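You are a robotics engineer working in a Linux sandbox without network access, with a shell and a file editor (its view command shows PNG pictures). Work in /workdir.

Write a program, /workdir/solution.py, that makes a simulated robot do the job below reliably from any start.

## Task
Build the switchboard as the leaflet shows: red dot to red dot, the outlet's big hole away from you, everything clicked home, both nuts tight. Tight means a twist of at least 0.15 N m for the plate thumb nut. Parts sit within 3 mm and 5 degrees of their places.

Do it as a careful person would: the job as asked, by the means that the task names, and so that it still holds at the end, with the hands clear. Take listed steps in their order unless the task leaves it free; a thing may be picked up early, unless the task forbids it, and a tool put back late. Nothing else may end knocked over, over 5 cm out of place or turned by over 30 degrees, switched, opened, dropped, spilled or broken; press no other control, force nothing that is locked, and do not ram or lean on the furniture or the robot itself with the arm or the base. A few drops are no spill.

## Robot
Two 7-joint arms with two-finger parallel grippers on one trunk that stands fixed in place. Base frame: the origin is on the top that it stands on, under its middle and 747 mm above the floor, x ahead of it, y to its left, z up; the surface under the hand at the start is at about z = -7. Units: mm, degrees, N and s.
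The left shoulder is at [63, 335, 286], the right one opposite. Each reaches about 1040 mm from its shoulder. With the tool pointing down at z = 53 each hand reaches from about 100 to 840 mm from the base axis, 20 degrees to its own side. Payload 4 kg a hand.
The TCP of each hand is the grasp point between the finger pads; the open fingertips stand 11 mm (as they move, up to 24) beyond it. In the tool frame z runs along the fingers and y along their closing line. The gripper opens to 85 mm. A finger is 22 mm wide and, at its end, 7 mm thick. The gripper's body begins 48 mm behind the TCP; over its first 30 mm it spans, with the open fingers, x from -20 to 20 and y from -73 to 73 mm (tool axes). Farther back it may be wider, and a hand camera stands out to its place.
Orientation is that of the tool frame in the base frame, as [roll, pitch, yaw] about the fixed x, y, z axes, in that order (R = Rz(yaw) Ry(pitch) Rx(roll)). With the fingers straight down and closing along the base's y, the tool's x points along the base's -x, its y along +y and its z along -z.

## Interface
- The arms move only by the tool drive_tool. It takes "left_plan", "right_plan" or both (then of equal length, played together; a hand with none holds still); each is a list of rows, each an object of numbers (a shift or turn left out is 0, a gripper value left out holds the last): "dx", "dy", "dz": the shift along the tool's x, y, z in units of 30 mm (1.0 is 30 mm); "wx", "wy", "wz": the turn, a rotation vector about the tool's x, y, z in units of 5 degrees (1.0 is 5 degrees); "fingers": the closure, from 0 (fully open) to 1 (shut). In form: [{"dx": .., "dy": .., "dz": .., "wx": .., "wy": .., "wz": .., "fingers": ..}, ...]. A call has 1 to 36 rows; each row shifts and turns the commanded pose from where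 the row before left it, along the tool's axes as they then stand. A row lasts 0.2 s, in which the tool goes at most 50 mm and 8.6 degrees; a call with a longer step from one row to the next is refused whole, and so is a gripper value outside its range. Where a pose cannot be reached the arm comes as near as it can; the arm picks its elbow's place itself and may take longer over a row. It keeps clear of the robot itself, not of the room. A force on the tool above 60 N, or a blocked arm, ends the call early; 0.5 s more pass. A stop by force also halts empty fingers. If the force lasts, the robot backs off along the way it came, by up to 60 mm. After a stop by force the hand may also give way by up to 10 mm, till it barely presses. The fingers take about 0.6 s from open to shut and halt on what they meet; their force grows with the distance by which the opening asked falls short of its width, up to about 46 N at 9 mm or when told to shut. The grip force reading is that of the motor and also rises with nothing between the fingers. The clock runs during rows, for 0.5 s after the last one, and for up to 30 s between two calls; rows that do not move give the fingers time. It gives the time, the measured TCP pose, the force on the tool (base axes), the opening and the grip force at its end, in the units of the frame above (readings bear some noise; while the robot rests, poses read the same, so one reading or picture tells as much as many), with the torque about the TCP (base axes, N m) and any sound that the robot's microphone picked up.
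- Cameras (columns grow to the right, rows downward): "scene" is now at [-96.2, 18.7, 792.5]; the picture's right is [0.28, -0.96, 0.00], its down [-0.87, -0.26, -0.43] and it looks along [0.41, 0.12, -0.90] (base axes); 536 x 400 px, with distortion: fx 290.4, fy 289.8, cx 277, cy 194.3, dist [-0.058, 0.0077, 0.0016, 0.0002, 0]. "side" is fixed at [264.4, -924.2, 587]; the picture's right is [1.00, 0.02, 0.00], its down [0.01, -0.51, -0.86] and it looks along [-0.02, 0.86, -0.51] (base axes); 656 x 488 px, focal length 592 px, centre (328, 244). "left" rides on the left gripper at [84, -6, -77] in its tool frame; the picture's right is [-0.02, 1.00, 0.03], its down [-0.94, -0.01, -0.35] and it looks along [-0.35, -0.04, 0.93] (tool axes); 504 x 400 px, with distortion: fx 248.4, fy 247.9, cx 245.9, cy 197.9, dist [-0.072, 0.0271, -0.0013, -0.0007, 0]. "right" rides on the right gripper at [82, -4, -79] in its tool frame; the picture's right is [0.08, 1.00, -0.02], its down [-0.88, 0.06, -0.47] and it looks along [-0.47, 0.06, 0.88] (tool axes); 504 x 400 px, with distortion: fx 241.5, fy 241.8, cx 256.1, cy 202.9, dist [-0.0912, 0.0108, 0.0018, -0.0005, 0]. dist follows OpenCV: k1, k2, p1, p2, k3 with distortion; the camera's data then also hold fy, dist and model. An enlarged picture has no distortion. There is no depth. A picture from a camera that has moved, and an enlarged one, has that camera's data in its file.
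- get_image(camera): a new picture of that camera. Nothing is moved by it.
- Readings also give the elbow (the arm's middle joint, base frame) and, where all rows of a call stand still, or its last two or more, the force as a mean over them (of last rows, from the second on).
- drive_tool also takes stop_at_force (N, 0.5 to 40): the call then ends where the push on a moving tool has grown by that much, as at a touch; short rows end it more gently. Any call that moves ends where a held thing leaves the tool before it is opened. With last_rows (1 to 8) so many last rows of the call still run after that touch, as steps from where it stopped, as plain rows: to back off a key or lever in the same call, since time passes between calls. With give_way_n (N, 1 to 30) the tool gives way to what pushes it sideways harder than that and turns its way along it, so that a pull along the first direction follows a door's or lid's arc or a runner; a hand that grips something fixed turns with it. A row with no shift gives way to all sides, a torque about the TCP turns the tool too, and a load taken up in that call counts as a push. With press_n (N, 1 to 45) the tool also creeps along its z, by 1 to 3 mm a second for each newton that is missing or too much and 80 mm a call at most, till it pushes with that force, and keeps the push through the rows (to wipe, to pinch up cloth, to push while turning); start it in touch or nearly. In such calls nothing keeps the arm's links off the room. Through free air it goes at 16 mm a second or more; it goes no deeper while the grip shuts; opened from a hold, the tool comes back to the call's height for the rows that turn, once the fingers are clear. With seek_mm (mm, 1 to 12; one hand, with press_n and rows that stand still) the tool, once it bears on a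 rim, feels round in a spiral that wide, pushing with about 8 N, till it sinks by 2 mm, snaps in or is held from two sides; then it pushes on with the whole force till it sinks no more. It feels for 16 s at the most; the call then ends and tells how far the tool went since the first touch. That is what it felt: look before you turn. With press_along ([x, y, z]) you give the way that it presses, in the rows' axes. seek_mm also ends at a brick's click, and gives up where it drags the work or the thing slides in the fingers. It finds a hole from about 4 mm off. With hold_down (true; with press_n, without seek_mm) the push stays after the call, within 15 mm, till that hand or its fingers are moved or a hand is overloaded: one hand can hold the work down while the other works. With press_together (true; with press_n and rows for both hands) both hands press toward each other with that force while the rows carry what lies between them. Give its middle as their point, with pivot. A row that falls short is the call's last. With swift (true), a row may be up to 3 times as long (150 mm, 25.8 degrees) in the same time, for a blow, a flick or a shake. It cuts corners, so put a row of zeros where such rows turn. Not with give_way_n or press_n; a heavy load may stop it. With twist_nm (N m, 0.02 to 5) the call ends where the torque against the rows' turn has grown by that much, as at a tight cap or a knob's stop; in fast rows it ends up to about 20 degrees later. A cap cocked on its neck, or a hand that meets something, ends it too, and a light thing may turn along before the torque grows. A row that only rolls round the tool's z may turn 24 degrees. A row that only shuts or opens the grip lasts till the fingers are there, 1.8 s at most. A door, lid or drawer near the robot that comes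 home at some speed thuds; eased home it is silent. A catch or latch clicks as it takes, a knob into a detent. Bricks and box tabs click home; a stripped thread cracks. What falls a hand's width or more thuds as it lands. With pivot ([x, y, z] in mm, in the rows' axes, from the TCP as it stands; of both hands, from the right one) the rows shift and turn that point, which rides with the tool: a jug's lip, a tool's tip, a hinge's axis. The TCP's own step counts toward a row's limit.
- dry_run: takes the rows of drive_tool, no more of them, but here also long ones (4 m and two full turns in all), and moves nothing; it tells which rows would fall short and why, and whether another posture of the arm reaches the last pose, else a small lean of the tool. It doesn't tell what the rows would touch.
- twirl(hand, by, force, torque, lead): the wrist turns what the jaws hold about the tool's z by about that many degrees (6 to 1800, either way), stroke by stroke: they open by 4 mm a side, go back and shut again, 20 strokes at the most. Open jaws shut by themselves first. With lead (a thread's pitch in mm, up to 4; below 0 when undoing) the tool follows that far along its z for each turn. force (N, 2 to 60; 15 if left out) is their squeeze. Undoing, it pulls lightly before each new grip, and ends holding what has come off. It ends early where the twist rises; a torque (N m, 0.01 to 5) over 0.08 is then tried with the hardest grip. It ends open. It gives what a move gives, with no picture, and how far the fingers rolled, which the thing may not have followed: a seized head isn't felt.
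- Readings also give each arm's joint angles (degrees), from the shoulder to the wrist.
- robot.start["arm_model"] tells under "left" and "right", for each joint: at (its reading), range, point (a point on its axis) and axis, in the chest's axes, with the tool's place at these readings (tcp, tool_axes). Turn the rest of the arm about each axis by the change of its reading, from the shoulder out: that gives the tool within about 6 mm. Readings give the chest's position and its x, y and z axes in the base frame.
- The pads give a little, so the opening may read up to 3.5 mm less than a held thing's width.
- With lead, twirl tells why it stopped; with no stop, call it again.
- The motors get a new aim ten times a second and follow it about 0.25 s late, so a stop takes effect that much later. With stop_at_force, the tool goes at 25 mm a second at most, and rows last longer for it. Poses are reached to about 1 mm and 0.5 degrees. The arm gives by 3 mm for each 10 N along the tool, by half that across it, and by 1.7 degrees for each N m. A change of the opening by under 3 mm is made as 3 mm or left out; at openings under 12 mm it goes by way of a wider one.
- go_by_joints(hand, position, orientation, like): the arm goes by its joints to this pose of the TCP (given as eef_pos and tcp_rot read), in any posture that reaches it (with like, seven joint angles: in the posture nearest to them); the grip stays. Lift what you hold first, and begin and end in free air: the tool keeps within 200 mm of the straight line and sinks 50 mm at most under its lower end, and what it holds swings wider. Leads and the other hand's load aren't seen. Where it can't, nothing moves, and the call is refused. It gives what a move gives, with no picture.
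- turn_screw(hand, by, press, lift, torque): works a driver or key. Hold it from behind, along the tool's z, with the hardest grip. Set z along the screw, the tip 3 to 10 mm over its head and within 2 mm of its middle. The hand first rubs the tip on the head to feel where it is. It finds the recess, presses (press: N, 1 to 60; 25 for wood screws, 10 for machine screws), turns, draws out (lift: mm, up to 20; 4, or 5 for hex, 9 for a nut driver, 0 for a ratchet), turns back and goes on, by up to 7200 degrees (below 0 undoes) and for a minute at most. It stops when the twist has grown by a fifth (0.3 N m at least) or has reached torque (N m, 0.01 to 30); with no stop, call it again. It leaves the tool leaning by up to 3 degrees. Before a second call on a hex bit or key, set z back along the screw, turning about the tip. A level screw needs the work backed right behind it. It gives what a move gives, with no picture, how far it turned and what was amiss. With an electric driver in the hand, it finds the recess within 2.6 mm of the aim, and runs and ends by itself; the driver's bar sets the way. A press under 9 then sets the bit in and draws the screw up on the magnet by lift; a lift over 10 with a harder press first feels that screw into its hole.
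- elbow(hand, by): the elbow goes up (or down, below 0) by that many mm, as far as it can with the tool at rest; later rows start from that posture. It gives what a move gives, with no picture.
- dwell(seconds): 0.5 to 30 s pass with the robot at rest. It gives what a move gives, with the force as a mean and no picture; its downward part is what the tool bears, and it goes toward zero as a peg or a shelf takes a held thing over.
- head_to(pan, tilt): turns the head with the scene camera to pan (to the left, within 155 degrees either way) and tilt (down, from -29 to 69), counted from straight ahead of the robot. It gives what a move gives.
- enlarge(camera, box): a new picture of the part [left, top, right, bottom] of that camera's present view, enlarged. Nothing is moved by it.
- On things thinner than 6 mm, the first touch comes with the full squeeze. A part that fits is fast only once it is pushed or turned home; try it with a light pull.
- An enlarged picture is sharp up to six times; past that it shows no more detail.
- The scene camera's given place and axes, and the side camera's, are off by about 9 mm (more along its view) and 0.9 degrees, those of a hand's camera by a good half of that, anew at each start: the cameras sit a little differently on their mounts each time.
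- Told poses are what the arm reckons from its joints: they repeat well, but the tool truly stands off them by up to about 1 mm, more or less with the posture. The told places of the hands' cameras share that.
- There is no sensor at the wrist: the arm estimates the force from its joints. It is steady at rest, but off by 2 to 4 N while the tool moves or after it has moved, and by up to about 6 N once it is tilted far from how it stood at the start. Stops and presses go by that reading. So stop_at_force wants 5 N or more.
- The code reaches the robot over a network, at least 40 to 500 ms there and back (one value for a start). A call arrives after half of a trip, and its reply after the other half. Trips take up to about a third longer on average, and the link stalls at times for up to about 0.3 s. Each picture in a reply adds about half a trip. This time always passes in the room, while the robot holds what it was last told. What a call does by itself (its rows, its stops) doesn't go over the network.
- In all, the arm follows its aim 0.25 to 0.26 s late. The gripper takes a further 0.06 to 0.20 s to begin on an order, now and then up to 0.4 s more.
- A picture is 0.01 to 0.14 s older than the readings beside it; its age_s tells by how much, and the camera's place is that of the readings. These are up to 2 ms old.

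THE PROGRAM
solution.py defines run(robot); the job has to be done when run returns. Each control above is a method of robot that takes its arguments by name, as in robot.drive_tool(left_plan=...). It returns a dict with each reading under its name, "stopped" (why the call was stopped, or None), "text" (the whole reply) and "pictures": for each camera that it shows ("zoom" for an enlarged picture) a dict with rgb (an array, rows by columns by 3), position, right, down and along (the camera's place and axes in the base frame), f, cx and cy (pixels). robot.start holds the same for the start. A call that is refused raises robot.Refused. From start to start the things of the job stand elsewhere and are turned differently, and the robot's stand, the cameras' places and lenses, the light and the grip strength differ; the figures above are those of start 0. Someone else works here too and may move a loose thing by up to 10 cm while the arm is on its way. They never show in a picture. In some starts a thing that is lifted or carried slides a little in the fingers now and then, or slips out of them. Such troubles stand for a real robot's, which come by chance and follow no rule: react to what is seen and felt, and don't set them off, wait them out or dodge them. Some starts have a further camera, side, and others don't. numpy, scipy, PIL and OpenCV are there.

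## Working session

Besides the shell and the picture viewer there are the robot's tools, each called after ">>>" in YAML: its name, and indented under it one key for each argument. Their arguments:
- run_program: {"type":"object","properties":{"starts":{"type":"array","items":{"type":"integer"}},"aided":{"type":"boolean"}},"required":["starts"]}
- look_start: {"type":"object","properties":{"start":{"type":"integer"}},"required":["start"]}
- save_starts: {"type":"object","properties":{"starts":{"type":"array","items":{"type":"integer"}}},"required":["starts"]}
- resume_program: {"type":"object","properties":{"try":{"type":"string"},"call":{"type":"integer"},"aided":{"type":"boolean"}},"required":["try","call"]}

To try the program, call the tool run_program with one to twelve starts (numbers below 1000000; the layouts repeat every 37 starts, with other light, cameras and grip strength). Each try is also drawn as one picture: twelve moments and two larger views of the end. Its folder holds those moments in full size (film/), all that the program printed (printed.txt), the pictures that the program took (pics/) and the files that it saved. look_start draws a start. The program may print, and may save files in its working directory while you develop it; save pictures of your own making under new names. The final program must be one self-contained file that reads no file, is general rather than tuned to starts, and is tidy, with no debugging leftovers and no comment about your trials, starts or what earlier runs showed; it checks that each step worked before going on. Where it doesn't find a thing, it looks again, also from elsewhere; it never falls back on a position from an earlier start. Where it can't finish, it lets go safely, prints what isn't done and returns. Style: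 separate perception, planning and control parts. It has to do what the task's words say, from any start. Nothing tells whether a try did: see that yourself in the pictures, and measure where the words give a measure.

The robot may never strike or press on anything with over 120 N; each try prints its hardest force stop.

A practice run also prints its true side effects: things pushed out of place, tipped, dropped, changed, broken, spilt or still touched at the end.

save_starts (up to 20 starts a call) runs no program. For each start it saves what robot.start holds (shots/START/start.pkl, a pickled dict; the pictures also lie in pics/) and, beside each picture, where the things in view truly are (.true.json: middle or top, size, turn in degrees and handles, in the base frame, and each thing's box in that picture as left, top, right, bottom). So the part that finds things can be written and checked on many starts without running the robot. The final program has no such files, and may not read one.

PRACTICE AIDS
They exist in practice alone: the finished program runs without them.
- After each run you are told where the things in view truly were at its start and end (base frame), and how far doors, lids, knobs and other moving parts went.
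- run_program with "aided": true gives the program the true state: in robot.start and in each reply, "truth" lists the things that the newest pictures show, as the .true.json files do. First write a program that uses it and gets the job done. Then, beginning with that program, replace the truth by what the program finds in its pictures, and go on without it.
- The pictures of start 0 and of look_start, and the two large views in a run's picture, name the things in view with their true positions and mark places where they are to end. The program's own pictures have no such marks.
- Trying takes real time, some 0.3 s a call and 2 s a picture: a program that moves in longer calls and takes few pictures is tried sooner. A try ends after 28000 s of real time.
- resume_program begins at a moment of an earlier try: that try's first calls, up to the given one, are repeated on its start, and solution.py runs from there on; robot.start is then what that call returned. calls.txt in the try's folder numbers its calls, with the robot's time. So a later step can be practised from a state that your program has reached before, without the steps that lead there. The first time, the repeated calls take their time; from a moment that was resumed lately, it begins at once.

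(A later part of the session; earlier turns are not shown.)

```bash
cd /workdir && cat src/g_recognise.py src/h_scene.py
```

```text
# Logarithmic ranges: brightness against the table's and blueness, first on upright faces, which mirror
# the table, then on level ones, which in shadow look like upright ones; last the greenness.
LOOKS = {
    "white": ((-0.5, 3.0), (-0.15, 0.12), (0.3, 3.0), (-0.12, 0.1), (-0.03, 0.03)),
    "dark": ((-4.0, -0.85), (-0.1, 0.35), (-2.0, -0.35), (-0.1, 0.1), (-0.05, 0.06)),
    "hole": ((-4.0, -0.6), (-1.0, 0.4), (-4.0, -0.5), (-1.0, 0.4), (-0.2, 0.2)),
    "pocket": ((-4.0, -0.6), (-3.0, 0.2), (-4.0, 2.0), (-3.0, -0.2), (0.0, 1.0)),
    "steel": ((-0.8, 0.6), (-0.12, 0.3), (-0.3, 1.5), (-0.12, 0.08), (-0.04, 0.04)),
    "mirror": ((-0.9, 0.6), (-0.12, 0.4), (-0.6, 1.2), (-0.12, 0.2), (-0.06, 0.06)),
    "grey": ((-1.5, -0.4), (-0.15, 0.2), (-0.3, 0.4), (-0.07, 0.07), (-0.04, 0.04)),
    "cream": ((-0.7, 0.5), (-0.4, -0.12), (-0.2, 1.0), (-0.3, -0.08), (-0.02, 0.12)),
    "green": ((-2.0, 1.0), (0.0, 0.7), (-1.0, 1.0), (-0.1, 0.5), (0.16, 2.0)),
    "blue": ((-2.0, 1.0), (0.5, 3.0), (-1.0, 1.0), (0.5, 3.0), (-0.3, 0.16)),
    "red": ((-2.0, 1.0), (-3.0, 0.0), (-1.0, 1.0), (-3.0, -0.2), (-2.0, -0.22)),
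    "wood": ((-2.0, 0.0), (-1.2, -0.1), (-1.2, 0.4), (-1.3, -0.25), (-0.2, 0.12)),
    "brass": ((-2.0, 2.0), (-3.0, -0.4), (-1.0, 2.0), (-3.0, -0.3), (0.0, 1.0)),
    "print": ((-4.0, 3.0), (-3.0, 3.0), (-4.0, 3.0), (-3.0, 3.0), (-3.0, 3.0)),
}
COLOURS = np.array(sorted([*LOOKS, "table"]))


class Evidence:
    """How much better each colour would explain each bit of a view than the known things do."""

    STRIDE = 3

    def __init__(self, view):
        self.view = view
        coarse = np.s_[::self.STRIDE, ::self.STRIDE]
        colours = view.colours
        light, blue, green, table, wood = (layer[coarse].ravel() for layer in (
            colours.light, colours.blue, colours.green, colours.table, colours.wood))
        self.shape = view.clear[coarse].shape
        self.pixels = np.indices(self.shape)[::-1].reshape(2, -1).T * float(self.STRIDE)

        def within(values, limits, soft):
            return ramp(values, limits[0] - soft, limits[0]) * ramp(values, limits[1] + soft, limits[1])

        def match(colour):
            if colour == "table":
                return [np.maximum(table * ramp(light, -1.2, -0.8), wood / 2)] * 2
            looks = LOOKS[colour]
            upright, level = (within(light, looks[k], 0.3) * within(blue, looks[k + 1], 0.1) for k in (0, 2))
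            return np.array([upright, np.maximum(level, 0.7 * upright)]) * within(green, looks[4], 0.06)

        matches = np.array([match(colour) for colour in COLOURS])
        colour, self.distance, normal = first_hits(view, view.others, self.pixels)
        known = matches[COLOURS.searchsorted(colour), :, np.arange(len(colour))].max(axis=1)
        self.gains = (matches - np.maximum(known, 0.15)) * view.clear[coarse].ravel()

    def oddness(self, kinds):
        """A picture of how much each bit looks like a part of these kinds that isn't known yet."""
        colours = {solid.colour for kind in kinds for solid in kind.solids[:2]} - {"mirror"}
        odd = self.gains[COLOURS.searchsorted(list(colours))].max(axis=(0, 1)).reshape(self.shape)
        return np.kron(odd.clip(0), np.ones((self.STRIDE,) * 2, np.float32))[:self.view.size[1], :self.view.size[0]]

    def rough_scores(self, kind, poses, share):
        """The area that a part would explain at each pose, from a share of its specks."""
        points, normals, colours = (values[:int(share * len(values))] for values in kind.specks)
        local = inverse(self.view.pose) @ poses
        seen = apply(local, points)
        cells = np.rint((seen[..., :2] / seen[..., 2:] * self.view.focal + self.view.centre) / self.STRIDE)
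        inside = np.all((cells >= 0) & (cells < self.shape[::-1]), axis=-1)
        index = np.where(inside, cells @ [1, self.shape[1]], 0).astype(int)
        distance = np.sqrt(np.einsum("npi,npi->np", seen, seen))
        eyes = -np.einsum("ni,nij->nj", local[:, :3, 3], local[:, :3, :3])
        area = np.maximum(eyes @ normals.T - np.sum(points * normals, axis=1), 0) / distance
        level = poses[:, 2, :3] @ unit(normals).T > 0.75
        gain = self.gains[COLOURS.searchsorted(colours), level.astype(int), index]
        return np.sum(gain * area * (inside & (distance < self.distance[index] + 2)), axis=1) / share

    def score(self, kind, pose):
        """The area that a part at a pose explains, and the area that it shows."""
        colour, distance, normal = first_hits(self.view, [(pose, kind.solids)], self.pixels)
        shown = np.flatnonzero((distance < self.distance + 2) & self.view.shows(self.pixels))
        area = (self.STRIDE * self.view.depth(pose[:3, 3]) / self.view.focal[0]) ** 2
        gain = self.gains[COLOURS.searchsorted(colour[shown]), (normal[shown, 2] > 0.75).astype(int), shown]
        return np.array([gain.sum(), len(shown)]) * area


class Sighting:
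    """A guess at a part, fitted to the edges in some views, and how well the views bear it out."""

    def __init__(self, evidence, kind, pose, slack, axes=np.eye(4)):
        frame = axes.copy()
        frame[:3, 3] = apply(pose, kind.middle)
        fit = Fit([each.view for each in evidence], kind.solids, pose, slack, (2.5, 1.2, 0.8), frame)
        self.kind, self.pose, self.support = kind, fit.pose, fit.support
        score, area = sum(each.score(kind, fit.pose) for each in evidence)
        self.match = score / max(area, 100.0)
        self.merit = score * (0.3 + self.support)
        self.quality = self.support + max(self.match, 0)
        self.edges = fit.count * fit.support

    @property
    def sure(self):
        return self.match > 0.35 and self.support > 0.68

    @property
    def likely(self):
        return self.support > np.interp(self.match, (0, 0.2), (0.78, 0.58))


def climb(evidence, kind, seeds, spread, keep, axes=np.eye(4)):
    """Improves the best of some poses by chance steps of some spread along and about the axes.

    Returns the best score and pose.
    """
    def scores_of(poses, share):
        chunks = np.array_split(poses, len(poses) // 120 + 1)
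        return sum(np.concatenate([each.rough_scores(kind, chunk, share) for chunk in chunks]) for each in evidence)

    chance = np.random.default_rng(0)
    poses = seeds[np.argsort(-scores_of(seeds, 0.2))[:keep]]
    for size in np.geomspace(1, 0.15, 9):
        tries = max(24, 90 // len(poses))
        steps = chance.normal(size=(len(poses) * tries, 6)) * spread * size
        steps[::tries] = 0
        moved = np.repeat(poses @ shift(*kind.middle), tries, axis=0)
        moved[:, :3, :3] = turns(steps[:, 3:] @ axes[:3, :3].T)[:, :3, :3] @ moved[:, :3, :3]
        moved[:, :3, 3] += steps[:, :3] @ axes[:3, :3].T
        moved = moved @ shift(*-kind.middle)
        scores = scores_of(moved, 0.35 if size > 0.4 else 1.0).reshape(-1, tries)
        best = np.arange(len(poses)) * tries + scores.argmax(axis=1)
        poses = moved[best[np.argsort(-scores.max(axis=1))[:max(2, int(0.75 * len(poses)))]]]
    return scores.max(), poses[0]


def scattered(pose, kind, spread, count):
    """Poses strewn about one, up to some spread along and about its level axes."""
    steps = np.random.default_rng(0).uniform(-1, 1, (count, 6)) * spread
    frame = shift(*apply(pose, kind.middle)) @ turn(z=heading(pose[:3, 0]))
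    return frame @ turns(steps[:, 3:], steps[:, :3]) @ inverse(frame) @ pose


def lying_like(pose, kind):
    """The pose of a part that is turned like this one and lies on the origin."""
    centred = shift(*-apply(pose, kind.middle)) @ pose
    return shift(z=-apply(centred, kind.corners)[:, 2].min()) @ centred


def resting_poses(kind, point):
    """For each face that a part can lie on, poses turned every way about a point of its support."""
    faces = [np.eye(4), turn(x=90), turn(x=180)] + ([turn(y=90), turn(y=-90), turn(x=-90)] if kind.turns else [])
    places = turns([(0, 0, yaw) for yaw in range(0, 360, 20) for _ in range(5)],
                   point + np.tile([(0, 0, 0), (6, 0, 0), (-6, 0, 0), (0, 6, 0), (0, -6, 0)], (18, 1)))
    return [places @ lying_like(face, kind) for face in faces]


def look_alikes(part, kinds):
    """The kinds and poses that look much like a part."""
    kind = part.kind
    if not kind.in_row:
        changes = [np.eye(4), turn(y=180)]
    else:
        changes = [turn(z=angle) for angle in range(0, 360, 90 if kind.size[0] > kind.size[1] else 180)]
    return itertools.product([other for other in kinds if np.array_equal(other.grip_size, kind.grip_size)],
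                             [part.pose @ shift(*kind.middle) @ change @ shift(*-kind.middle) for change in changes])


def recognise(views, kinds, wanted, point, anyhow=False):
    """The likeliest small part that lies flat on a point, or else leans there anyhow.

    A module whose face can't be made out is taken for one of the wanted kinds.
    """
    def sighting(kind, pose):
        tilt = 5 if anyhow or kind.turns else 0.1
        return Sighting(evidence, kind, pose, (3, 3, 1, tilt, tilt, 6))

    evidence = [Evidence(view) for view in views]
    starts = sorted(((kind, seeds) for kind in kinds for seeds in resting_poses(kind, point)),
                    key=lambda start: -sum(each.rough_scores(*start, 0.2) for each in evidence).max())
    guesses = [(*climb(evidence, kind, seeds, (3.5, 3.5, 0.5, 0, 0, 10), 4), kind) for kind, seeds in starts[:16]]
    if anyhow:
        places = point + np.random.default_rng(0).uniform((-9, -9, -8), (9, 9, 30), (3000, 3))
        for kind in kinds:
            seeds = poses_of(Rotation.random(3000, 0), places) @ shift(*-kind.middle)
            guesses.append((*climb(evidence, kind, seeds, (3, 3, 3, 12, 12, 12), 50), kind))
    guesses.sort(key=lambda guess: -guess[0])
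    best = max((sighting(kind, pose) for _, pose, kind in guesses[:6]), key=lambda each: each.merit)
    alike = list(look_alikes(best, kinds))
    if best.kind.in_row:
        return sighting(*max(alike, key=lambda guess: sum(each.score(*guess)[0] + 25 * (guess[0] in wanted)
                                                          for each in evidence)))
    if best.kind.turns is None:
        upright, sideways, upended = resting_poses(best.kind, np.append(apply(best.pose, best.kind.middle)[:2], point[2]))
        alike += [(best.kind, pose) for pose in (upright[0], upended[0], *sideways[::5])]
    found = sorted((sighting(*guess) for guess in alike), key=lambda each: -each.edges)
    return max((sighting(each.kind, each.pose) for each in found[:4]),
               key=lambda each: each.edges * (1 + 0.03 * each.pose[2, 2]))


def follow(views, part, slack, axes=np.eye(4)):
    """A sighting of a part that should be within about some slack of its pose. The farther off, the less it counts."""
    evidence = [Evidence(view) for view in views]
    sighting = Sighting(evidence, part.kind, part.pose, np.divide(slack, 5), axes)
    if sighting.support > 0.85:
        return sighting
    _, pose = climb(evidence, part.kind, np.array([part.pose] * 4), np.array(slack), 4, axes)
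    if part.kind.turns is None:
        pose = pose @ turn(z=-turn_of(inverse(part.pose) @ pose)[2])
    others = [Sighting(evidence, part.kind, start, slack, axes) for start in (part.pose, pose)]
    for other in others:
        moved = (apply(other.pose, part.kind.middle) - part.middle) @ axes[:3, :3]
        other.quality -= min(0.05 + 0.02 * norm(moved / np.maximum(slack[:3], 1)) ** 2, 0.45)
    return max(sighting, *others, key=lambda each: each.quality)


def follow_down(views, part, depth, slack, axes=np.eye(4)):
    """The best sighting of a part that may have sunk straight down by up to some depth."""
    sightings = []
    for z in np.linspace(0, depth, int(depth / (1.5 * slack[2])) + 2):
        sightings.append(follow(views, Part(part.kind, shift(z=-z) @ part.pose), slack, axes))
        if sightings[-1].support > 0.84:
            break
    return max(sightings, key=lambda each: each.quality)


def rocker_shade(view, kind, pose):
    """How much darker than its top an upright rocker's flank looks near the end that should stand out."""
    toward = unit(apply(inverse(pose), view.eye))
    points = [[(np.sign(toward[0]) * x, y, HEAD + z) for y in range(9, 15)] for x, z in ((8.8, 2.3), (7.6, 4.0))]
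    pixels = view.project(apply(pose, np.multiply(points, kind.scale)))
    flank, top = view.sample(view.colours.light, pixels).mean(axis=1)
    seen = abs(toward[0]) > 0.2 and abs(toward[1]) < 0.3 and pose[2, 2] > 0.95 and view.shows(pixels).all()
    return top - flank if seen else np.nan


def truer_look_alike(view, part, kinds):
    """The true kind and pose of a module that a view shows to be another than thought, or the other way round.

    Only a face that looks up is lit well enough to tell the kind from one view.
    """
    evidence, kind = Evidence(view), part.kind
    kinds = kinds if part.pose[2, 2] > 0.9 else [kind]
    best = max(look_alikes(part, kinds), key=lambda guess: evidence.score(*guess)[0])
    if evidence.score(*best)[0] > evidence.score(kind, part.pose)[0] + 70:
        return best
    as_thought, turned_round = (evidence.score(kind, pose)[0] + 300 * rocker_shade(view, kind, pose)
                                for pose in (part.pose, part.pose @ turn(z=180)))
    if kind.name in ("switch", "bell push") and turned_round > as_thought + 15:
        return kind, part.pose @ turn(z=180)
    return None


def measure_box(views, pose):
    """The support, the box's pose and the kit's scale, from close views of the box's ends."""
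    evidence, found = [Evidence(view) for view in views], []
    for scale in np.arange(0.9, 1.12, 0.03):
        kind = make_kinds(scale)["box"]
        seeds = scattered(shift(z=(scale - 1) * BOX_HEIGHT) @ pose, kind, (20, 10, 3, 0, 0, 2), 300)
        _, start = climb(evidence, kind, seeds, (4, 2, 1, 0, 0, 0.5), 4)
        fit = Fit(views, kind.solids, start, (4, 4, 3, 0, 0, 1), (5, 3, 1.5, 0.8), start, 0.03)
        found.append((fit.support, fit.pose, scale * fit.scale))
    return max(found, key=lambda each: each[0])


def find_long_part(views, part):
    """The likeliest pose of the grid or the plate, which has been moved or has fallen from where it was."""
    evidence = [Evidence(view) for view in views]
    seeds = np.vstack([scattered(part.pose, part.kind, (110, 110, 6, 8, 0, 25), 4000),
                       scattered(shift(z=-25) @ part.pose, part.kind, (25, 35, 35, 30, 10, 10), 4000)])
    return climb(evidence, part.kind, seeds, (10, 4, 4, 8, 2, 2), 40, part.pose)[1]


def measure_long_part(views, part):
    """A sighting of the grid or the plate from close views of its ends."""
    def sighting(pose):
        return Sighting(evidence, kind, pose, (3, 3, 3, 5, 1, 1), pose)

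    evidence, kind = [Evidence(view) for view in views], part.kind
    seeds = scattered(part.pose, kind, (6, 5, 7, 14, 1, 1.5), 800)
    best = sighting(climb(evidence, kind, seeds, (2, 2, 2, 4, 0.7, 0.7), 8, part.pose)[1])
    for step in np.random.default_rng(0).uniform(-1, 1, (16, 6)) * (2, 3, 4, 4, 0.7, 0.5):
        if best.support < 0.88:
            best = max(best, sighting(best.pose @ shift(*step[:3]) @ turn(*step[3:])), key=lambda each: each.quality)
    return sighting(red_dot_first(views, Part(kind, best.pose))) if kind.name in DOT_X else best


class Scene:
    """What is known of the table and of the things on it.

    `parts` lists neither what a hand holds nor what is `lost`. `free` is where parts may be laid down.
    """

    def __init__(self, plan, kinds, box_pose):
        self.level, self.top, self.kinds = plan.level, plan.top, kinds
        self.box = Part(kinds["box"], box_pose, fitted=True)
        self.parts, self.lost, self.false_places = [self.box], [], []
        self.furnish(plan)

    def furnish(self, plan, guesses=()):
        self.furniture = plan.furniture([*self.parts, *guesses])
        self.free = Plan.grown(self.top, -40)
        for part in self.parts:
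            self.free &= ~Plan.footprint(part.corners)

    def named(self, name):
        return [part for part in self.parts if part.kind.name == name]

    def loose(self, name):
        return [part for part in self.named(name) if not part.fitted]

    def surplus(self, name):
        """How many more parts of a kind are known than the kit has."""
        return len(self.named(name)) - sum(step.name == name for step in STEPS)

    @property
    def small_kinds(self):
        """The kinds of the small parts that are still to be fitted."""
        return [kind for name, kind in self.kinds.items()
                if not kind.long and len(self.loose(name)) > self.surplus(name)]

    def missing(self, long):
        return [kind for name, kind in self.kinds.items() if kind.long == long and self.surplus(name) < 0]

    def note(self, sighting):
        """Adds the part of a sighting if that is to be believed, and tells whether it is."""
        log('note', sighting.kind.name, apply(sighting.pose, sighting.kind.middle), round(angle_between(sighting.pose[:3, 2], UP)), f'm {sighting.match:.2f} s {sighting.support:.2f}', check(sighting))
        part = Part(sighting.kind, sighting.pose)
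        believed = sighting.likely and Plan.at(self.furniture, part.middle) < part.middle[2] + 100
        self.parts += [part] * int(believed)
        return believed

    def reconsider(self, name):
        """Takes a module of which there is one too many, and whose face isn't up, for a missing one of its size."""
        kind = self.kinds[name]
        doubtful = [part for part in self.parts if not part.fitted and self.surplus(part.kind.name) > 0
                    and np.array_equal(part.kind.grip_size, kind.grip_size) and part.pose[2, 2] < 0.9]
        for part in doubtful[:1]:
            part.kind = kind

    def lose(self, part):
        self.parts = [other for other in self.parts if other is not part]
        self.lost.append(part)

    def heights(self, without=None):
        heights = self.furniture.copy()
        for part in self.parts:
            if part is not without:
                stand_on(heights, part.pose, part.kind.solids)
        return heights

    def supports(self):
        """The heights at which a small part would come to lie. It doesn't pass through the grid's windows."""
        heights = cv2.medianBlur(self.heights(), 5)
        for grid in self.named("grid"):
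            stand_on(heights, grid.pose, [Solid(grid.kind.corners, "grey")])
        return heights

    def dress(self, views, *without):
        """Tells the views which known things they may show."""
        for view in views:
            view.others = [(part.pose, part.kind.solids) for part in self.parts if part not in without]
        return views

    def seat(self, step):
        """The pose of a step's part when it is fitted."""
        base = self.named(step.base)[0]
        return base.pose @ shift(step.x * base.kind.scale, 0, step.z * base.kind.scale)

    def align(self, views, base):
        """Corrects the pose of the box, or of the grid with all that is clicked into it, from some views.

        Edges across the row lie close together, so the fit is begun from several places along it.
        """
        base = self.named(base)[0]
        clicked = [step.name for step in STEPS if step.clicks and step.base == base.kind.name]
        group = [base] + [part for part in self.parts if part.fitted and part.kind.name in clicked]
        solids = [solid.moved(inverse(base.pose) @ part.pose) for part in group for solid in part.kind.solids]
        self.dress(views, *group)
        fit = max((Fit(views, solids, start, (1.5, 1.5, 0.3, 0, 0, 0.4), (2.0, 1.0, 0.6), start)
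                   for start in [base.pose, *(self.box.pose @ shift(x) for x in (-1.2, 0, 1.2))]),
                  key=lambda fit: fit.support - 0.02 * gap(fit.pose, self.box.pose)[0] ** 2)
        log('align', base.kind.name, (inverse(base.pose) @ fit.pose)[:3, 3], round(turn_of(inverse(base.pose) @ fit.pose)[2], 2), round(fit.support, 2), fit.count)
        if fit.support > 0.5:
            change = fit.pose @ inverse(base.pose)
            for part in self.parts if base is self.box else group:
                part.pose = change @ part.pose if part.fitted else part.pose
        return fit.support > 0.5

    def forget_moved(self, views):
        """Drops the loose parts that the views show to be no longer at their places."""
        for part in [part for part in self.parts if not part.fitted]:
            showing = [view for view in views if view.shows(view.project(part.corners), 2).mean() > 0.7
                       and angle_between(view.eye - part.middle, UP) < 50]
            if showing:
                view = min(showing, key=lambda view: norm(view.eye - part.middle))
                score, area = Evidence(*self.dress([view], part)).score(part.kind, part.pose)
                log('still', part.kind.name, round(score / max(area, 1), 2))
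                if area > 200 and score < 0.25 * area:
                    self.lose(part)

    def odd_places(self, views):
        """Points of the table, or of things on it, where the views show something like a missing small part."""
        kinds, points = self.missing(long=False), Plan.points()
        points[..., 2] = self.supports()
        odd = Plan.blend(self.dress(views), points + 12 * UP, lambda view: [Evidence(view).oddness(kinds)])[0]
        tall = self.furniture > self.level + 13
        trunk = Plan.grown(stand_on(np.full(Plan.SHAPE, -9, np.float32), np.eye(4), TRUNK) > 0, 8)
        odd = cv2.GaussianBlur(odd * (Plan.grown(self.top, -10) & ~tall & ~trunk), (0, 0), 6 / Plan.CELL)
        odd *= np.interp(Plan.depth_in(self.top & ~(tall & (points[..., 0] > 200))), (0, 70), (0.45, 1))
        for place in self.false_places:
            odd[norm(points[..., :2] - place[:2]) < 30] *= 0.4
        places = []
        while odd.max() > 0.13 and len(places) < 24:
            cell = np.unravel_index(odd.argmax(), odd.shape)
            distance = norm(points[..., :2] - points[cell][:2])
            weights = np.maximum(odd - 0.4 * odd[cell], 0)[distance < 26]
            places.append(np.append(np.average(points[distance < 26], 0, weights)[:2], points[cell][2]))
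            log('odd', places[-1], round(float(odd[cell]), 2))
            odd *= ramp(norm(points[..., :2] - places[-1][:2]), 28, 48)
        return places


def rough_scene(plan):
    """A scene with the box alone, taken a little larger than usual, where a plan shows it."""
    kinds = make_kinds(1.04)
    pose = plan.locate(kinds["box"])
    return Scene(plan, kinds, shift(z=plan.level + BOARD_HEIGHT + BOX_HEIGHT) @ pose)
```

```bash
cd /workdir && cat src/k_kin.py src/l_room.py src/n_plan.py
```

```text
# =============================================================================
# Planning
# =============================================================================

class ArmModel:
    """Kinematics of one arm, from the model that the robot tells."""

    SWIVELS = np.radians([0.0, 15, -15, 30, -30])[:, None]

    def __init__(self, model, chest):
        self.low, self.high = np.array(model["range"], float).T
        self.points, self.axes = np.zeros((7, 3)), np.zeros((7, 3))
        frame = chest.copy()
        for i, (point, axis) in enumerate(zip(np.array(model["point"]), np.array(model["axis"]))):
            self.points[i], self.axes[i] = apply(frame, point), unit(frame[:3, :3] @ axis)
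            frame = frame @ shift(*point) @ turn(*(-axis * model["at"][i])) @ shift(*-point)
        tool = shift(*model["tcp"])
        tool[:3, :3] = Rotation.from_matrix(np.array(model["tool_axes"]).T).as_matrix()
        self.tool = frame @ tool
        self.shoulder = np.array([*self.points[0, :2], self.points[1, 2]])
        self.upper, self.fore = np.diff(self.points[[1, 3, 5], 2])
        self.hand = self.tool[2, 3] - self.points[5, 2]
        self.signs = np.sign(self.axes.sum(axis=1))

    def forward(self, postures):
        """Tool poses for rows of joint angles."""
        frames = np.eye(4)
        for point, axis, angles in zip(self.points, self.axes, postures.T):
            frames = frames @ turns(np.outer(angles, axis), point) @ shift(*-point)
        return frames @ self.tool

    def postures(self, poses):
        """For each tool pose the easiest elbow-up posture and its strain, which is inf out of reach."""
        reach = (poses[:, :3, 3] - self.hand * poses[:, :3, 2] - self.shoulder)[:, None]
        span, along = norm(reach)[..., None], unit(reach)
        foot = (self.upper ** 2 - self.fore ** 2 + span ** 2) / (2 * span)
        above = unit(UP - along * along[..., 2:])
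        out = above * np.cos(self.SWIVELS) + np.cross(along, above) * np.sin(self.SWIVELS)
        elbow = foot * along + np.sqrt(np.maximum(self.upper ** 2 - foot ** 2, 1.0)) * out
        upper, fore = unit(elbow), unit(reach - elbow)
        hinge = unit(np.cross(upper, fore))
        shoulder = self._zyz(np.stack([np.cross(hinge, upper), hinge, upper], -1))
        shoulder = np.where(np.abs(shoulder[..., 2:]) > 90, shoulder * [1, -1, 1] + [180, 0, 180], shoulder)
        wrist = np.stack([np.cross(hinge, fore), hinge, fore], -2) @ poses[:, None, :3, :3] @ self.tool[:3, :3].T
        bend = angle_between(upper, fore)[..., None]
        postures = wrap(np.concatenate([shoulder, bend, self._zyz(wrist)], -1) * self.signs)
        strain = self.strain(postures) + self._crowding(elbow, reach)
        return postures[np.arange(len(poses)), strain.argmin(axis=1)], strain.min(axis=1)

    def strain(self, postures):
        """How awkward postures are: near a stop, nearly stretched, or with twisted links."""
        room = np.minimum(postures - self.low, self.high - postures)
        room[..., 3] = np.minimum(room[..., 3] * 3, (postures[..., 3] - 14) / 1.5)
        room[..., 5] = np.minimum(room[..., 5], postures[..., 5] - 10)
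        margin = room.min(axis=-1)
        twist = 0.3 * np.abs(postures[..., 2]) + 0.1 * np.abs(postures[..., 4])
        return np.where(margin < 1.5, np.inf, 3 * np.maximum(0, 20 - margin) + twist)

    def _crowding(self, elbow, reach):
        """The strain of links near the head's post or the other arm, as they are or with the elbow at its highest."""
        links = [0.8 * elbow, *(elbow + share * (reach - elbow) for share in (0, 0.33, 0.67, 1))]
        x, y, z = np.moveaxis(self.shoulder + links, -1, 0)
        to_post, to_arm = np.hypot(x - 10 + z / 4, y), np.hypot(x - self.shoulder[0], y + self.shoulder[1]) - 20
        distance = np.minimum(to_post, to_arm).min(axis=0)
        distance = np.minimum(distance, distance[:, :1])
        return np.where(distance < 115, np.inf, np.maximum(170 - distance, 0))

    def elbow_height(self, posture):
        return self.shoulder[2] + self.upper * np.cos(np.radians(posture[1]))

    def stretched(self, posture):
        """A like posture with the hand pointing down, well away from the column."""
        return np.array([posture[0] - posture[2] / 2, 22, 0, 108, 0, 50, posture[6]])

    @staticmethod
    def effort(before, after):
        """About how many seconds it takes from one posture to another."""
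        return np.max(np.abs(after - before) / [25, 25, 80, 25, 40, 40, 40], axis=-1)

    @staticmethod
    def _zyz(frames):
        return np.degrees(np.stack([np.arctan2(frames[..., 1, 2], frames[..., 0, 2]),
                                    np.arccos(np.clip(frames[..., 2, 2], -1, 1)),
                                    np.arctan2(frames[..., 2, 1], -frames[..., 2, 0])], -1))


class Room:
    """How high things stand at each place of the table."""

    WRIST = np.outer(np.linspace(-175, -340, 8), UP)

    def __init__(self, scene, without=None):
        self.level, self.heights = scene.level, scene.heights(without)
        self._grown = {}

    def headroom(self, points, radius):
        """How far points are above all that stands within radius of them."""
        if radius not in self._grown:
            steps = round(radius / Plan.CELL)
            square = round(0.41 * steps)
            cross = cv2.getStructuringElement(cv2.MORPH_CROSS, (3, 3))
            self._grown[radius] = cv2.dilate(cv2.dilate(self.heights, cross, iterations=steps - square),
                                             np.ones((2 * square + 1,) * 2))
        return points[..., 2] - Plan.at(self._grown[radius], points)

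    def finger_room(self, poses, width, radius=2):
        return self.headroom(apply(poses, hand_points(round(width))[0]), radius).min(axis=-1)

    def hand_room(self, poses, width):
        """Room to spare under the hand's body and the wrist."""
        return np.minimum(self.headroom(apply(poses, hand_points(round(width))[1]), 6).min(axis=-1) - 5,
                          self.headroom(apply(poses, self.WRIST), 58).min(axis=-1) - 55)

    def spare(self, poses, width, load=None):
        """Room under all of the hand and under what it holds."""
        spare = np.minimum(self.finger_room(poses, width, 6), self.hand_room(poses, width) + 5)
        if load:
            spare = np.minimum(spare, self.headroom(apply(poses @ load.within, load.kind.skin), 6).min(axis=-1))
        return spare

    def in_sight(self, eyes, target):
        """Whether nothing stands between eyes and a target, or the top of what stands there."""
        target = target - min(self.headroom(target, 2), 0) * UP
        line = target + (eyes - target)[:, None] * np.linspace(0.05, 1, 60)[:, None]
        return self.headroom(line, 2).min(axis=-1) > 0


def routes(arm, room, goal):
    """Ways for an arm's tool to a goal that clear the room, the lowest first.

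    Each follows the joints from one posture to the other, so that none runs into a stop,
    and begins and ends straight up or down.
    """
    model, start = arm.model, arm.aim
    (posture,), (strain,) = model.postures(goal[None])
    if strain == np.inf:
        return
    first, last = model.stretched(arm.joints), model.stretched(posture)
    high_ways = []
    for vias in ([], [first], [last], [first, last]):
        poses = joint_path(model, [arm.joints, *vias, posture], start, goal)
        natural = np.maximum(poses[:, 2, 3], min(start[2, 3], goal[2, 3]))
        least = poses[:, 2, 3] - room.spare(poses, arm.width, arm.load) + 12
        least[[0, -1]] = np.maximum(least, natural)[[0, -1]]
        for floor in [least] * bool(arm.load) + [np.maximum(least, natural)]:
            way = [*lifted(poses, floor, 25.0 if arm.load else 40.0), goal]
            if least.max() < max(start[2, 3], goal[2, 3]) + 70:
                yield way
            else:
                high_ways.append((floor.max(), way))
    yield from (way for _, way in sorted(high_ways, key=lambda entry: entry[0]))


def joint_path(model, postures, start, goal):
    """Closely spaced tool poses through some postures, made to begin at start and end at goal."""
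    poses = model.forward(np.vstack([np.linspace(before, after, int(40 * model.effort(before, after)) + 2)
                                     for before, after in zip(postures, postures[1:])]))
    share = np.linspace(0, 1, len(poses))[:, None]
    off = inverse(poses[[0, -1]]) @ np.array([start, goal])
    weights = np.hstack([1 - share, share])
    return poses @ turns(weights @ turn_of(off), weights @ off[:, :3, 3])


def lifted(poses, floor, step):
    """The poses in steps of about one row, at heights that rise once over a floor and sink again."""
    def steps():
        between = inverse(poses[:-1]) @ poses[1:]
        return norm(between[:, :3, 3]), norm(turn_of(between))

    lengths, angles = steps()
    way = np.append(0, np.cumsum(lengths + 2 * angles))
    heights = np.max(floor - 0.6 * np.maximum(np.abs(way[:, None] - way) - 25, 0), axis=1)
    poses = poses.copy()
    poses[:, 2, 3] = np.minimum(np.maximum.accumulate(heights), np.maximum.accumulate(heights[::-1])[::-1])
    lengths, angles = steps()
    rows = np.append(0, np.cumsum(np.maximum(lengths / step, angles / 7.5) + 1e-6))
    marks = np.interp(np.linspace(0, rows[-1], int(rows[-1]) + 2), rows, np.arange(len(rows)))[1:-1]
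    between = [blend(poses[int(mark)], poses[int(mark) + 1], mark % 1) for mark in marks]
    return [poses[0], poses[0], *between, poses[-1], poses[-1]]


class Viewpoints:
    """A spread of tool poses from which an arm's camera has a free view of a target."""

    def __init__(self, arm, room, target, distances, lowest_angle=24.0):
        draw = functools.partial(np.random.default_rng(0).uniform, size=1200)
        angles = np.column_stack([draw(0, 360), draw(155, 205), draw(-28, 32)])
        poses = poses_of(Rotation.from_euler("ZXY", angles, degrees=True))
        slopes = np.tan(np.radians([draw(-lowest_angle, -2), draw(-26, 26), draw(45, 45)])).T
        outward = -np.einsum("nij,nj->ni", poses[:, :3, :3], unit(slopes))
        eyes = target + outward * draw(*distances)[:, None]
        poses[:, :3, 3] = eyes - poses[:, :3, :3] @ arm.lens.eye
        postures, strain = arm.model.postures(poses)
        strain += np.abs(postures[:, 2]) / 2 + np.maximum(12 - postures[:, 1], 0)
        strain += np.maximum(postures[:, 0] - 70, 0) / 2 + np.maximum(postures[:, 3] - 125, 0)
        good = np.flatnonzero((strain < 60) & (outward[:, 2] > 0.55) & (poses[:, 2, 3] > room.level + 90)
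                              & ((poses[:, 0, 3] > -30) | (arm.side * poses[:, 1, 3] > 330))
                              & (norm(poses[:, :2, 3] - arm.model.shoulder[:2]) > 150) & room.in_sight(eyes, target))
        body = apply(poses[good], hand_points(85)[1][::4])
        good = good[(room.finger_room(poses[good], 85, 6) > 25) & (room.hand_room(poses[good], 85) > 20)
                    & (room.headroom(body, 24).min(axis=-1, initial=99) > 10)]
        self.arm, self.poses, self.postures, self.strain = arm, poses[good], postures[good], strain[good]
        self.outward, self.eyes = outward[good], eyes[good]

    def ranked(self, penalty):
        """The poses, those first that are soon reached and have a low penalty."""
        cost = self.arm.model.effort(self.arm.joints, self.postures) + 0.06 * self.strain + penalty
        return self.poses[np.argsort(cost)]

    def unlike(self, views, target):
        """Steep poses first if there are no views yet, else those from a new direction."""
        if not views:
            return self.ranked(0.3 * np.maximum(angle_between(self.outward, UP) - 12, 0))
        novelty = np.min([angle_between(self.outward, view.eye - target) for view in views], axis=0)
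        return self.ranked(0.4 * np.maximum(42 - novelty, 0))

    def most_varied(self, views):
        """Poses that differ most from these views in place and in turn."""
        axes = (self.poses @ self.arm.lens.pose)[:, :3, :3]
        novelty = np.min([norm(self.eyes - view.eye) / 3 + angle_between(axes[..., 2], view.pose[:3, 2])
                          + angle_between(axes[..., 0], view.pose[:3, 0]) / 2 for view in views], axis=0)
        return self.ranked(-0.15 * novelty)


def sweep_pose(arm, bearing, height=330.0):
    """A pose high over the table, so many degrees round to the arm's own side."""
    place = arm.model.shoulder + 380 * turn(z=arm.side * bearing)[:3, 0]
    return pointing_down([*place[:2], height], arm.side * (bearing + 90))


# The leans about the fingers' closing line at which a part may be taken, with their costs.
LEANS = {0: 0, 11: 2, -11: 2, 21: 4, -21: 4, 30: 7, -28: 5, -33: 7, 45: 9, 57: 9, 62: 7, 66: 9}
PAD = 11.0


class Grasp:
    """A way to hold a part: `pose` is the tool's, `within` the part's pose in the tool frame.

    `leeway` is how much higher the part could still be held.
    """

    def __init__(self, kind, pose, within, width, leeway, cost):
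        self.kind, self.pose, self.within, self.width, self.leeway, self.cost = kind, pose, within, width, leeway, cost
        self.opening = min(width + 20, 85)

    def above(self, height):
        """The tool's pose that far up the way by which it comes in."""
        closing = self.pose[:3, 1]
        return shift(*height * unit(UP - closing * closing[2])) @ self.pose

    def agrees_with(self, width):
        return -4.5 < width - self.width < 3

    def raise_by(self, height):
        raised = shift(z=height) @ self.pose
        self.pose, self.within = raised, inverse(raised) @ self.pose @ self.within

    @property
    def suits_seat(self):
        """Whether the part can be fitted as it is held."""
        tool = inverse(self.within)
        tips = apply(tool, [(x, 0, tip_reach(self.width)) for x in (-PAD, PAD)])
        most_lean = 8 if self.kind.name == "nut" else 33
        centred = self.kind.long or -3.2 < tips[:, 0].mean() < 3.2 + 2.5 * self.kind.in_row
        return (centred and abs(tool[1, 1]) > 0.97 and angle_between(tool[:3, 2], -UP) < most_lean
                and min(self.kind.lowest - 1.3, 0.8) < tips[:, 2].min() < self.kind.grip_middle[2] + 2.5)


def same_poses(part):
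    """The poses that all describe a part as it lies."""
    up = part.pose[2, :3]
    angles = part.kind.turns or (range(0, 360, 20) if abs(up[2]) > 0.9 else [heading(up)])
    return [part.pose @ turn(z=angle) for angle in angles]


def grasps(part, off_centre):
    """All ways to take a part, each as deep as its support, its seat and a quarter turn allow."""
    kind = part.kind
    axes = {1: 0} if kind.long else {1: 0, 2: 15} if kind.turns is None else {1: 0, 0: 1, 2: 15}
    offsets = (0, 25, -25, 50, -50, 80, -80) if kind.long else (0, 4, -4, 8, -8, 12, -12, 17, -17)[:1 + 8 * off_centre]
    leans = {**LEANS, 4: 6, -4: 6, 7: 12, -7: 12} if kind.name == "nut" else LEANS
    for pose, axis, side, lean, offset in itertools.product(same_poses(part), axes, (1, -1), leans, offsets):
        closing = side * np.eye(3)[axis]
        slant = abs(closing @ pose[2, :3])
        if slant > 0.7 or (abs(lean) > 25 and (kind.long or off_centre)):
            continue
        up = unit(pose[2, :3] - closing * (closing @ pose[2, :3]))
        aside = np.cross(up, closing)
        middle, size = (kind.middle, kind.size) if axis == 2 else (kind.grip_middle, kind.grip_size)
        if abs(offset) > (size @ np.abs(aside) / 2 + 1.5 if kind.turns else 8):
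            continue
        tool = np.eye(4)
        tool[:3, :3] = np.column_stack([aside, closing, -up]) @ turn(y=lean)[:3, :3]
        tip = middle + 6 * tool[:3, 2] + offset * aside
        normals = [up, -np.sign(lean) * aside] if abs(lean) > 25 else [up]
        limits = [(normal, np.min(kind.corners @ normal) + 2) for normal in normals]
        if up[2] > 0.8 and abs(lean) <= 30:
            limits = [(UP, kind.lowest)]
            tip[0] += 2.5 * kind.in_row  # keeps the pads off the module that was fitted before
        for normal, level in limits:
            tip += normal * max(level - normal @ tip + PAD * abs(normal @ tool[:3, 0]), 0)
        tool[:3, 3] = tip - tip_reach(size[axis]) * tool[:3, 2]
        depth = (middle - tip) @ up + size[np.abs(up).argmax()] / 2
        leeway = 3 if kind.long else max(5, off_centre * (depth - 7))
        cost = leans[lean] + axes[axis] + abs(offset) / (12 if kind.long else 1.5) + 15 * slant
        yield Grasp(kind, pose @ tool, inverse(tool), size[axis], leeway, cost)


def clear_grasps(room, part, off_centre=False):
    """The grasps for which the hand has room, if need be less open or a little higher."""
    clear = []
    for width, group in itertools.groupby(sorted(grasps(part, off_centre), key=lambda g: g.width), lambda g: g.width):
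        group = list(group)
        poses = np.array([grasp.pose for grasp in group])
        openings = np.minimum(width + np.array([20, 13, 7]), 85)
        shut = np.minimum(room.finger_room(poses, width) - 1.0, room.hand_room(poses, width))
        lacks = -np.array([np.minimum(room.finger_room(poses, opening) - 1.0, room.hand_room(poses, opening))
                           for opening in openings]).clip(max=np.minimum(shut, 0))
        costs = np.where(lacks < [grasp.leeway for grasp in group], 2 * lacks + [[0], [1.5], [5]], np.inf)
        for grasp, lack, cost in zip(group, lacks.T, costs.T):
            if cost.min() < np.inf:
                grasp.opening, grasp.cost = openings[cost.argmin()], grasp.cost + cost.min()
                grasp.raise_by(lack[cost.argmin()])
                clear.append(grasp)
    return clear


def reach_costs(arm, poses, above=50.0):
    """Postures for tool poses, and what it costs to be there and somewhat higher."""
    postures, strain = arm.model.postures(poses)
    return postures, 0.12 * np.maximum(strain, arm.model.postures(shift(z=above) @ poses)[1])


def turns_to_go(poses):
    """Quarter turns that a part needs to stand upright."""
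    return np.rint(angle_between(poses[..., :3, 2], UP) / 90)


Move = collections.namedtuple("Move", "cost arm grasp place final")


class Planner:
    """Finds the next move of a part toward its seat: straight there, or by way of a free spot on the table."""

    def __init__(self, crew, part, seat=None):
        self.crew, self.part, self.seat, self.kind = crew, part, seat, part.kind
        self.room = Room(crew.scene, part)

    def moves(self, whim):
        """Moves that bring the part on: the best, then ones with other grasps. With more whim they vary more."""
        for off_centre in (False, True):
            yield from self._moves_with(clear_grasps(self.room, self.part, off_centre), whim)

    def _moves_with(self, choice, whim):
        for grasp, extra in zip(choice, np.random.default_rng(whim).uniform(0, 3, len(choice))):
            grasp.cost += extra * max(whim - 1, 0)
        for attempt in range(12):
            fitting = self._fitting_moves(choice) if attempt < 5 else []
            move = next(iter(fitting or filter(self._leads_on, self._table_moves(choice))), None)
            if not move:
                break
            yield move
            for grasp in choice:
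                turned_by = angle_between(grasp.pose[:3, :3].T, move.grasp.pose[:3, :3].T)
                grasp.cost += 3 * (turned_by[2] < 8) + 10 * (turned_by.max() < 3)

    def drags(self, whim):
        """Ways to draw the part into the open with shut fingertips on its top: the arm, its first and last pose."""
        middle, heights = self.part.middle, self.part.corners[:, 2]
        space = Plan.depth_in(self.room.heights < heights.min() + 4)
        ways = turns(np.outer(np.arange(0, 360, 15), UP))[:, :3, 0] * 32
        way = max(ways, key=lambda way: np.sqrt(Plan.at(space, middle + np.outer((0.25, 0.5, 1), way))).sum())
        angles = np.array(list(itertools.product(range(0, 360, 30), (0, 15, -15, 30, -30))))
        starts = np.array([pointing_down([*middle[:2], heights.max()], azimuth, lean)
                           @ shift(PAD * np.sign(lean), 0, -tip_reach(0)) for azimuth, lean in angles])
        costs = 0.1 * np.abs(angles[:, 1]) + np.random.default_rng(whim).uniform(0, whim, len(starts))
        for poses in (starts, shift(*way / 2) @ starts, shift(*way) @ starts):
            costs[(self.room.finger_room(poses, 0) < 1) | (self.room.hand_room(poses, 0) < 0)] = np.inf
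        for arm in self.crew.by_ease(middle):
            total = costs + reach_costs(arm, starts)[1] + reach_costs(arm, shift(*way) @ starts)[1]
            for i in np.argsort(total)[:min(np.isfinite(total).sum(), 5)]:
                yield arm, starts[i], shift(*way) @ starts[i]

    def places_aside(self, arm):
        """Poses at which the arm can lay down the part that it holds, if need be on an edge."""
        arm.load.pose = arm.pose
        for lying in [*sorted(ways_to_lie(arm.load), key=turns_to_go), lying_like(self.part.pose, self.kind)]:
            yield from (place for _, place in self.spots(arm, arm.load, arm.joints, lying))

    def _picks(self, choice):
        """For each arm the grasps that it reaches, with postures and costs."""
        for arm in self.crew.arms if choice else ():
            postures, costs = reach_costs(arm, np.array([grasp.pose for grasp in choice]))
            costs += [grasp.cost for grasp in choice] + 0.3 * arm.model.effort(arm.joints, postures)
            order = np.argsort(costs)[:np.isfinite(costs).sum()]
            if len(order):
                yield arm, [choice[i] for i in order], postures[order], costs[order] + (arm is not self.crew.working)

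    def _fitting_moves(self, choice):
        moves = []
        for arm, held, postures, costs in self._picks([grasp for grasp in choice if grasp.suits_seat]):
            for angle in (0,) if self.kind.turns else (45,) if self.kind.name == "nut" else (-30, 0, 30):
                place = self.seat @ turn(z=angle)
                goals = place @ inverse(np.array([grasp.within for grasp in held]))
                ends, more = reach_costs(arm, goals)
                more += 0.5 * arm.model.effort(postures, ends)
                if self.kind.name == "nut":
                    more += 0.1 * np.maximum(-40 - ends[:, 6], 0)  # leaves the wrist room to screw
                fits = np.isfinite(more) & (self.room.hand_room(goals, held[0].width + 10) > 0)
                moves += [Move(costs[i] + more[i], arm, held[i], place, True) for i in np.flatnonzero(fits)]
        return sorted(moves, key=lambda move: move.cost)

    def _table_moves(self, choice):
        moves = []
        for arm, held, postures, costs in self._picks(choice):
            options = [(cost + 25 * turns_to_go(lying), grasp, posture, lying)
                       for grasp, posture, cost in zip(held, postures, costs) for lying in ways_to_lie(grasp)]
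            options.sort(key=lambda option: option[0])
            for _, group in itertools.groupby(options, lambda option: turns_to_go(option[3])):
                for cost, grasp, posture, lying in itertools.islice(group, 4):
                    moves += [Move(cost + more, arm, grasp, place, False)
                              for more, place in self.spots(arm, grasp, posture, lying)]
        return sorted(moves, key=lambda move: move.cost)[:80]

    def _leads_on(self, move):
        """Whether the part can be fitted, or turned further, from where a move leaves it."""
        choice = clear_grasps(self.room, Part(self.kind, move.place))
        if turns_to_go(move.place) == 0:
            return bool(self._fitting_moves(choice))
        return any(turns_to_go(lying) < turns_to_go(move.place) and cost < 14
                   for _, held, _, costs in self._picks(choice)
                   for grasp, cost in zip(held, costs) for lying in ways_to_lie(grasp))

    def _free_points(self):
        """Free points of the table, with a cost for being cramped or unhandy for an arm that reaches the seat."""
        scene = self.crew.scene
        space = Plan.depth_in((self.room.heights < scene.level + 1) & scene.free)[::12, ::12]
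        points, space = Plan.points(scene.level)[::12, ::12][space > 34], space[space > 34]
        unhandy = []
        for arm in self.crew.arms:
            distance, to_seat = (norm((place - arm.model.shoulder)[..., :2]) for place in (points, self.seat[:3, 3]))
            unhandy.append(0.06 * np.maximum(np.abs(distance - 450) - 130, 0) + 0.1 * max(abs(to_seat - 465) - 215, 0))
        cramped = 0.1 * np.maximum(75 - space, 0) + 0.04 * np.maximum(150 - points[:, 0], 0)
        return points, np.min(unhandy, axis=0) + cramped

    def spots(self, arm, grasp, posture, lying):
        """A few good poses, well apart and with their costs, at which a held part can be laid down so."""
        points, costs = self._free_points
        yaws = np.outer(np.arange(0, 360, 20), UP)
        places = turns(np.tile(yaws, (len(points), 1)), np.repeat(points, len(yaws), axis=0)) @ lying
        goals = places @ inverse(grasp.within)
        ends, more = reach_costs(arm, goals, 30.0)
        costs = np.repeat(costs, len(yaws)) + more + arm.model.effort(posture, ends)
        costs += norm(goals[:, :3, 3] - grasp.pose[:3, 3]) / 150
        spots = []
        order = np.argsort(costs)[:np.isfinite(costs).sum()]
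        for chunk in np.array_split(order, len(order) // 150 + 1) if len(order) else ():
            fits = ((self.room.hand_room(goals[chunk], grasp.opening) > 0)
                    & (self.room.finger_room(goals[chunk], grasp.opening, 6) > -0.5)
                    & (self.room.headroom(apply(places[chunk], self.kind.skin), 12).min(axis=-1) > -1.5))
            for i in chunk[fits]:
                if all(max(np.divide(gap(places[i], place), (120, 70))) > 1 for _, place in spots):
                    spots.append((costs[i], places[i]))
                if len(spots) == 4:
                    return spots
        return spots


def ways_to_lie(grasp):
    """Poses over the origin in which a held part can be laid on a level top without the hand touching it."""
    poses = []
    for face in (np.eye(4), turn(y=90), turn(y=-90), turn(x=90), turn(x=-90), turn(x=180)):
        tool = face @ inverse(grasp.within)
        if abs(tool[2, 1]) < 0.3 and -36 < np.degrees(np.arctan2(tool[2, 0], -tool[2, 2])) < 68:
            poses.append(lying_like(face, grasp.kind))
    return poses


def misfit(part, seat):
    """How far a part's farthest corner is beside its seated place, and how far above it."""
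    twist = heading((inverse(seat) @ part.pose)[:3, 0])
    nearest = min(part.kind.turns or [twist], key=lambda angle: abs(wrap(angle - twist)))
    off = part.corners - apply(seat @ turn(z=nearest), part.kind.corners)
    return norm(off[:, :2]).max(), off[:, 2].max()
```

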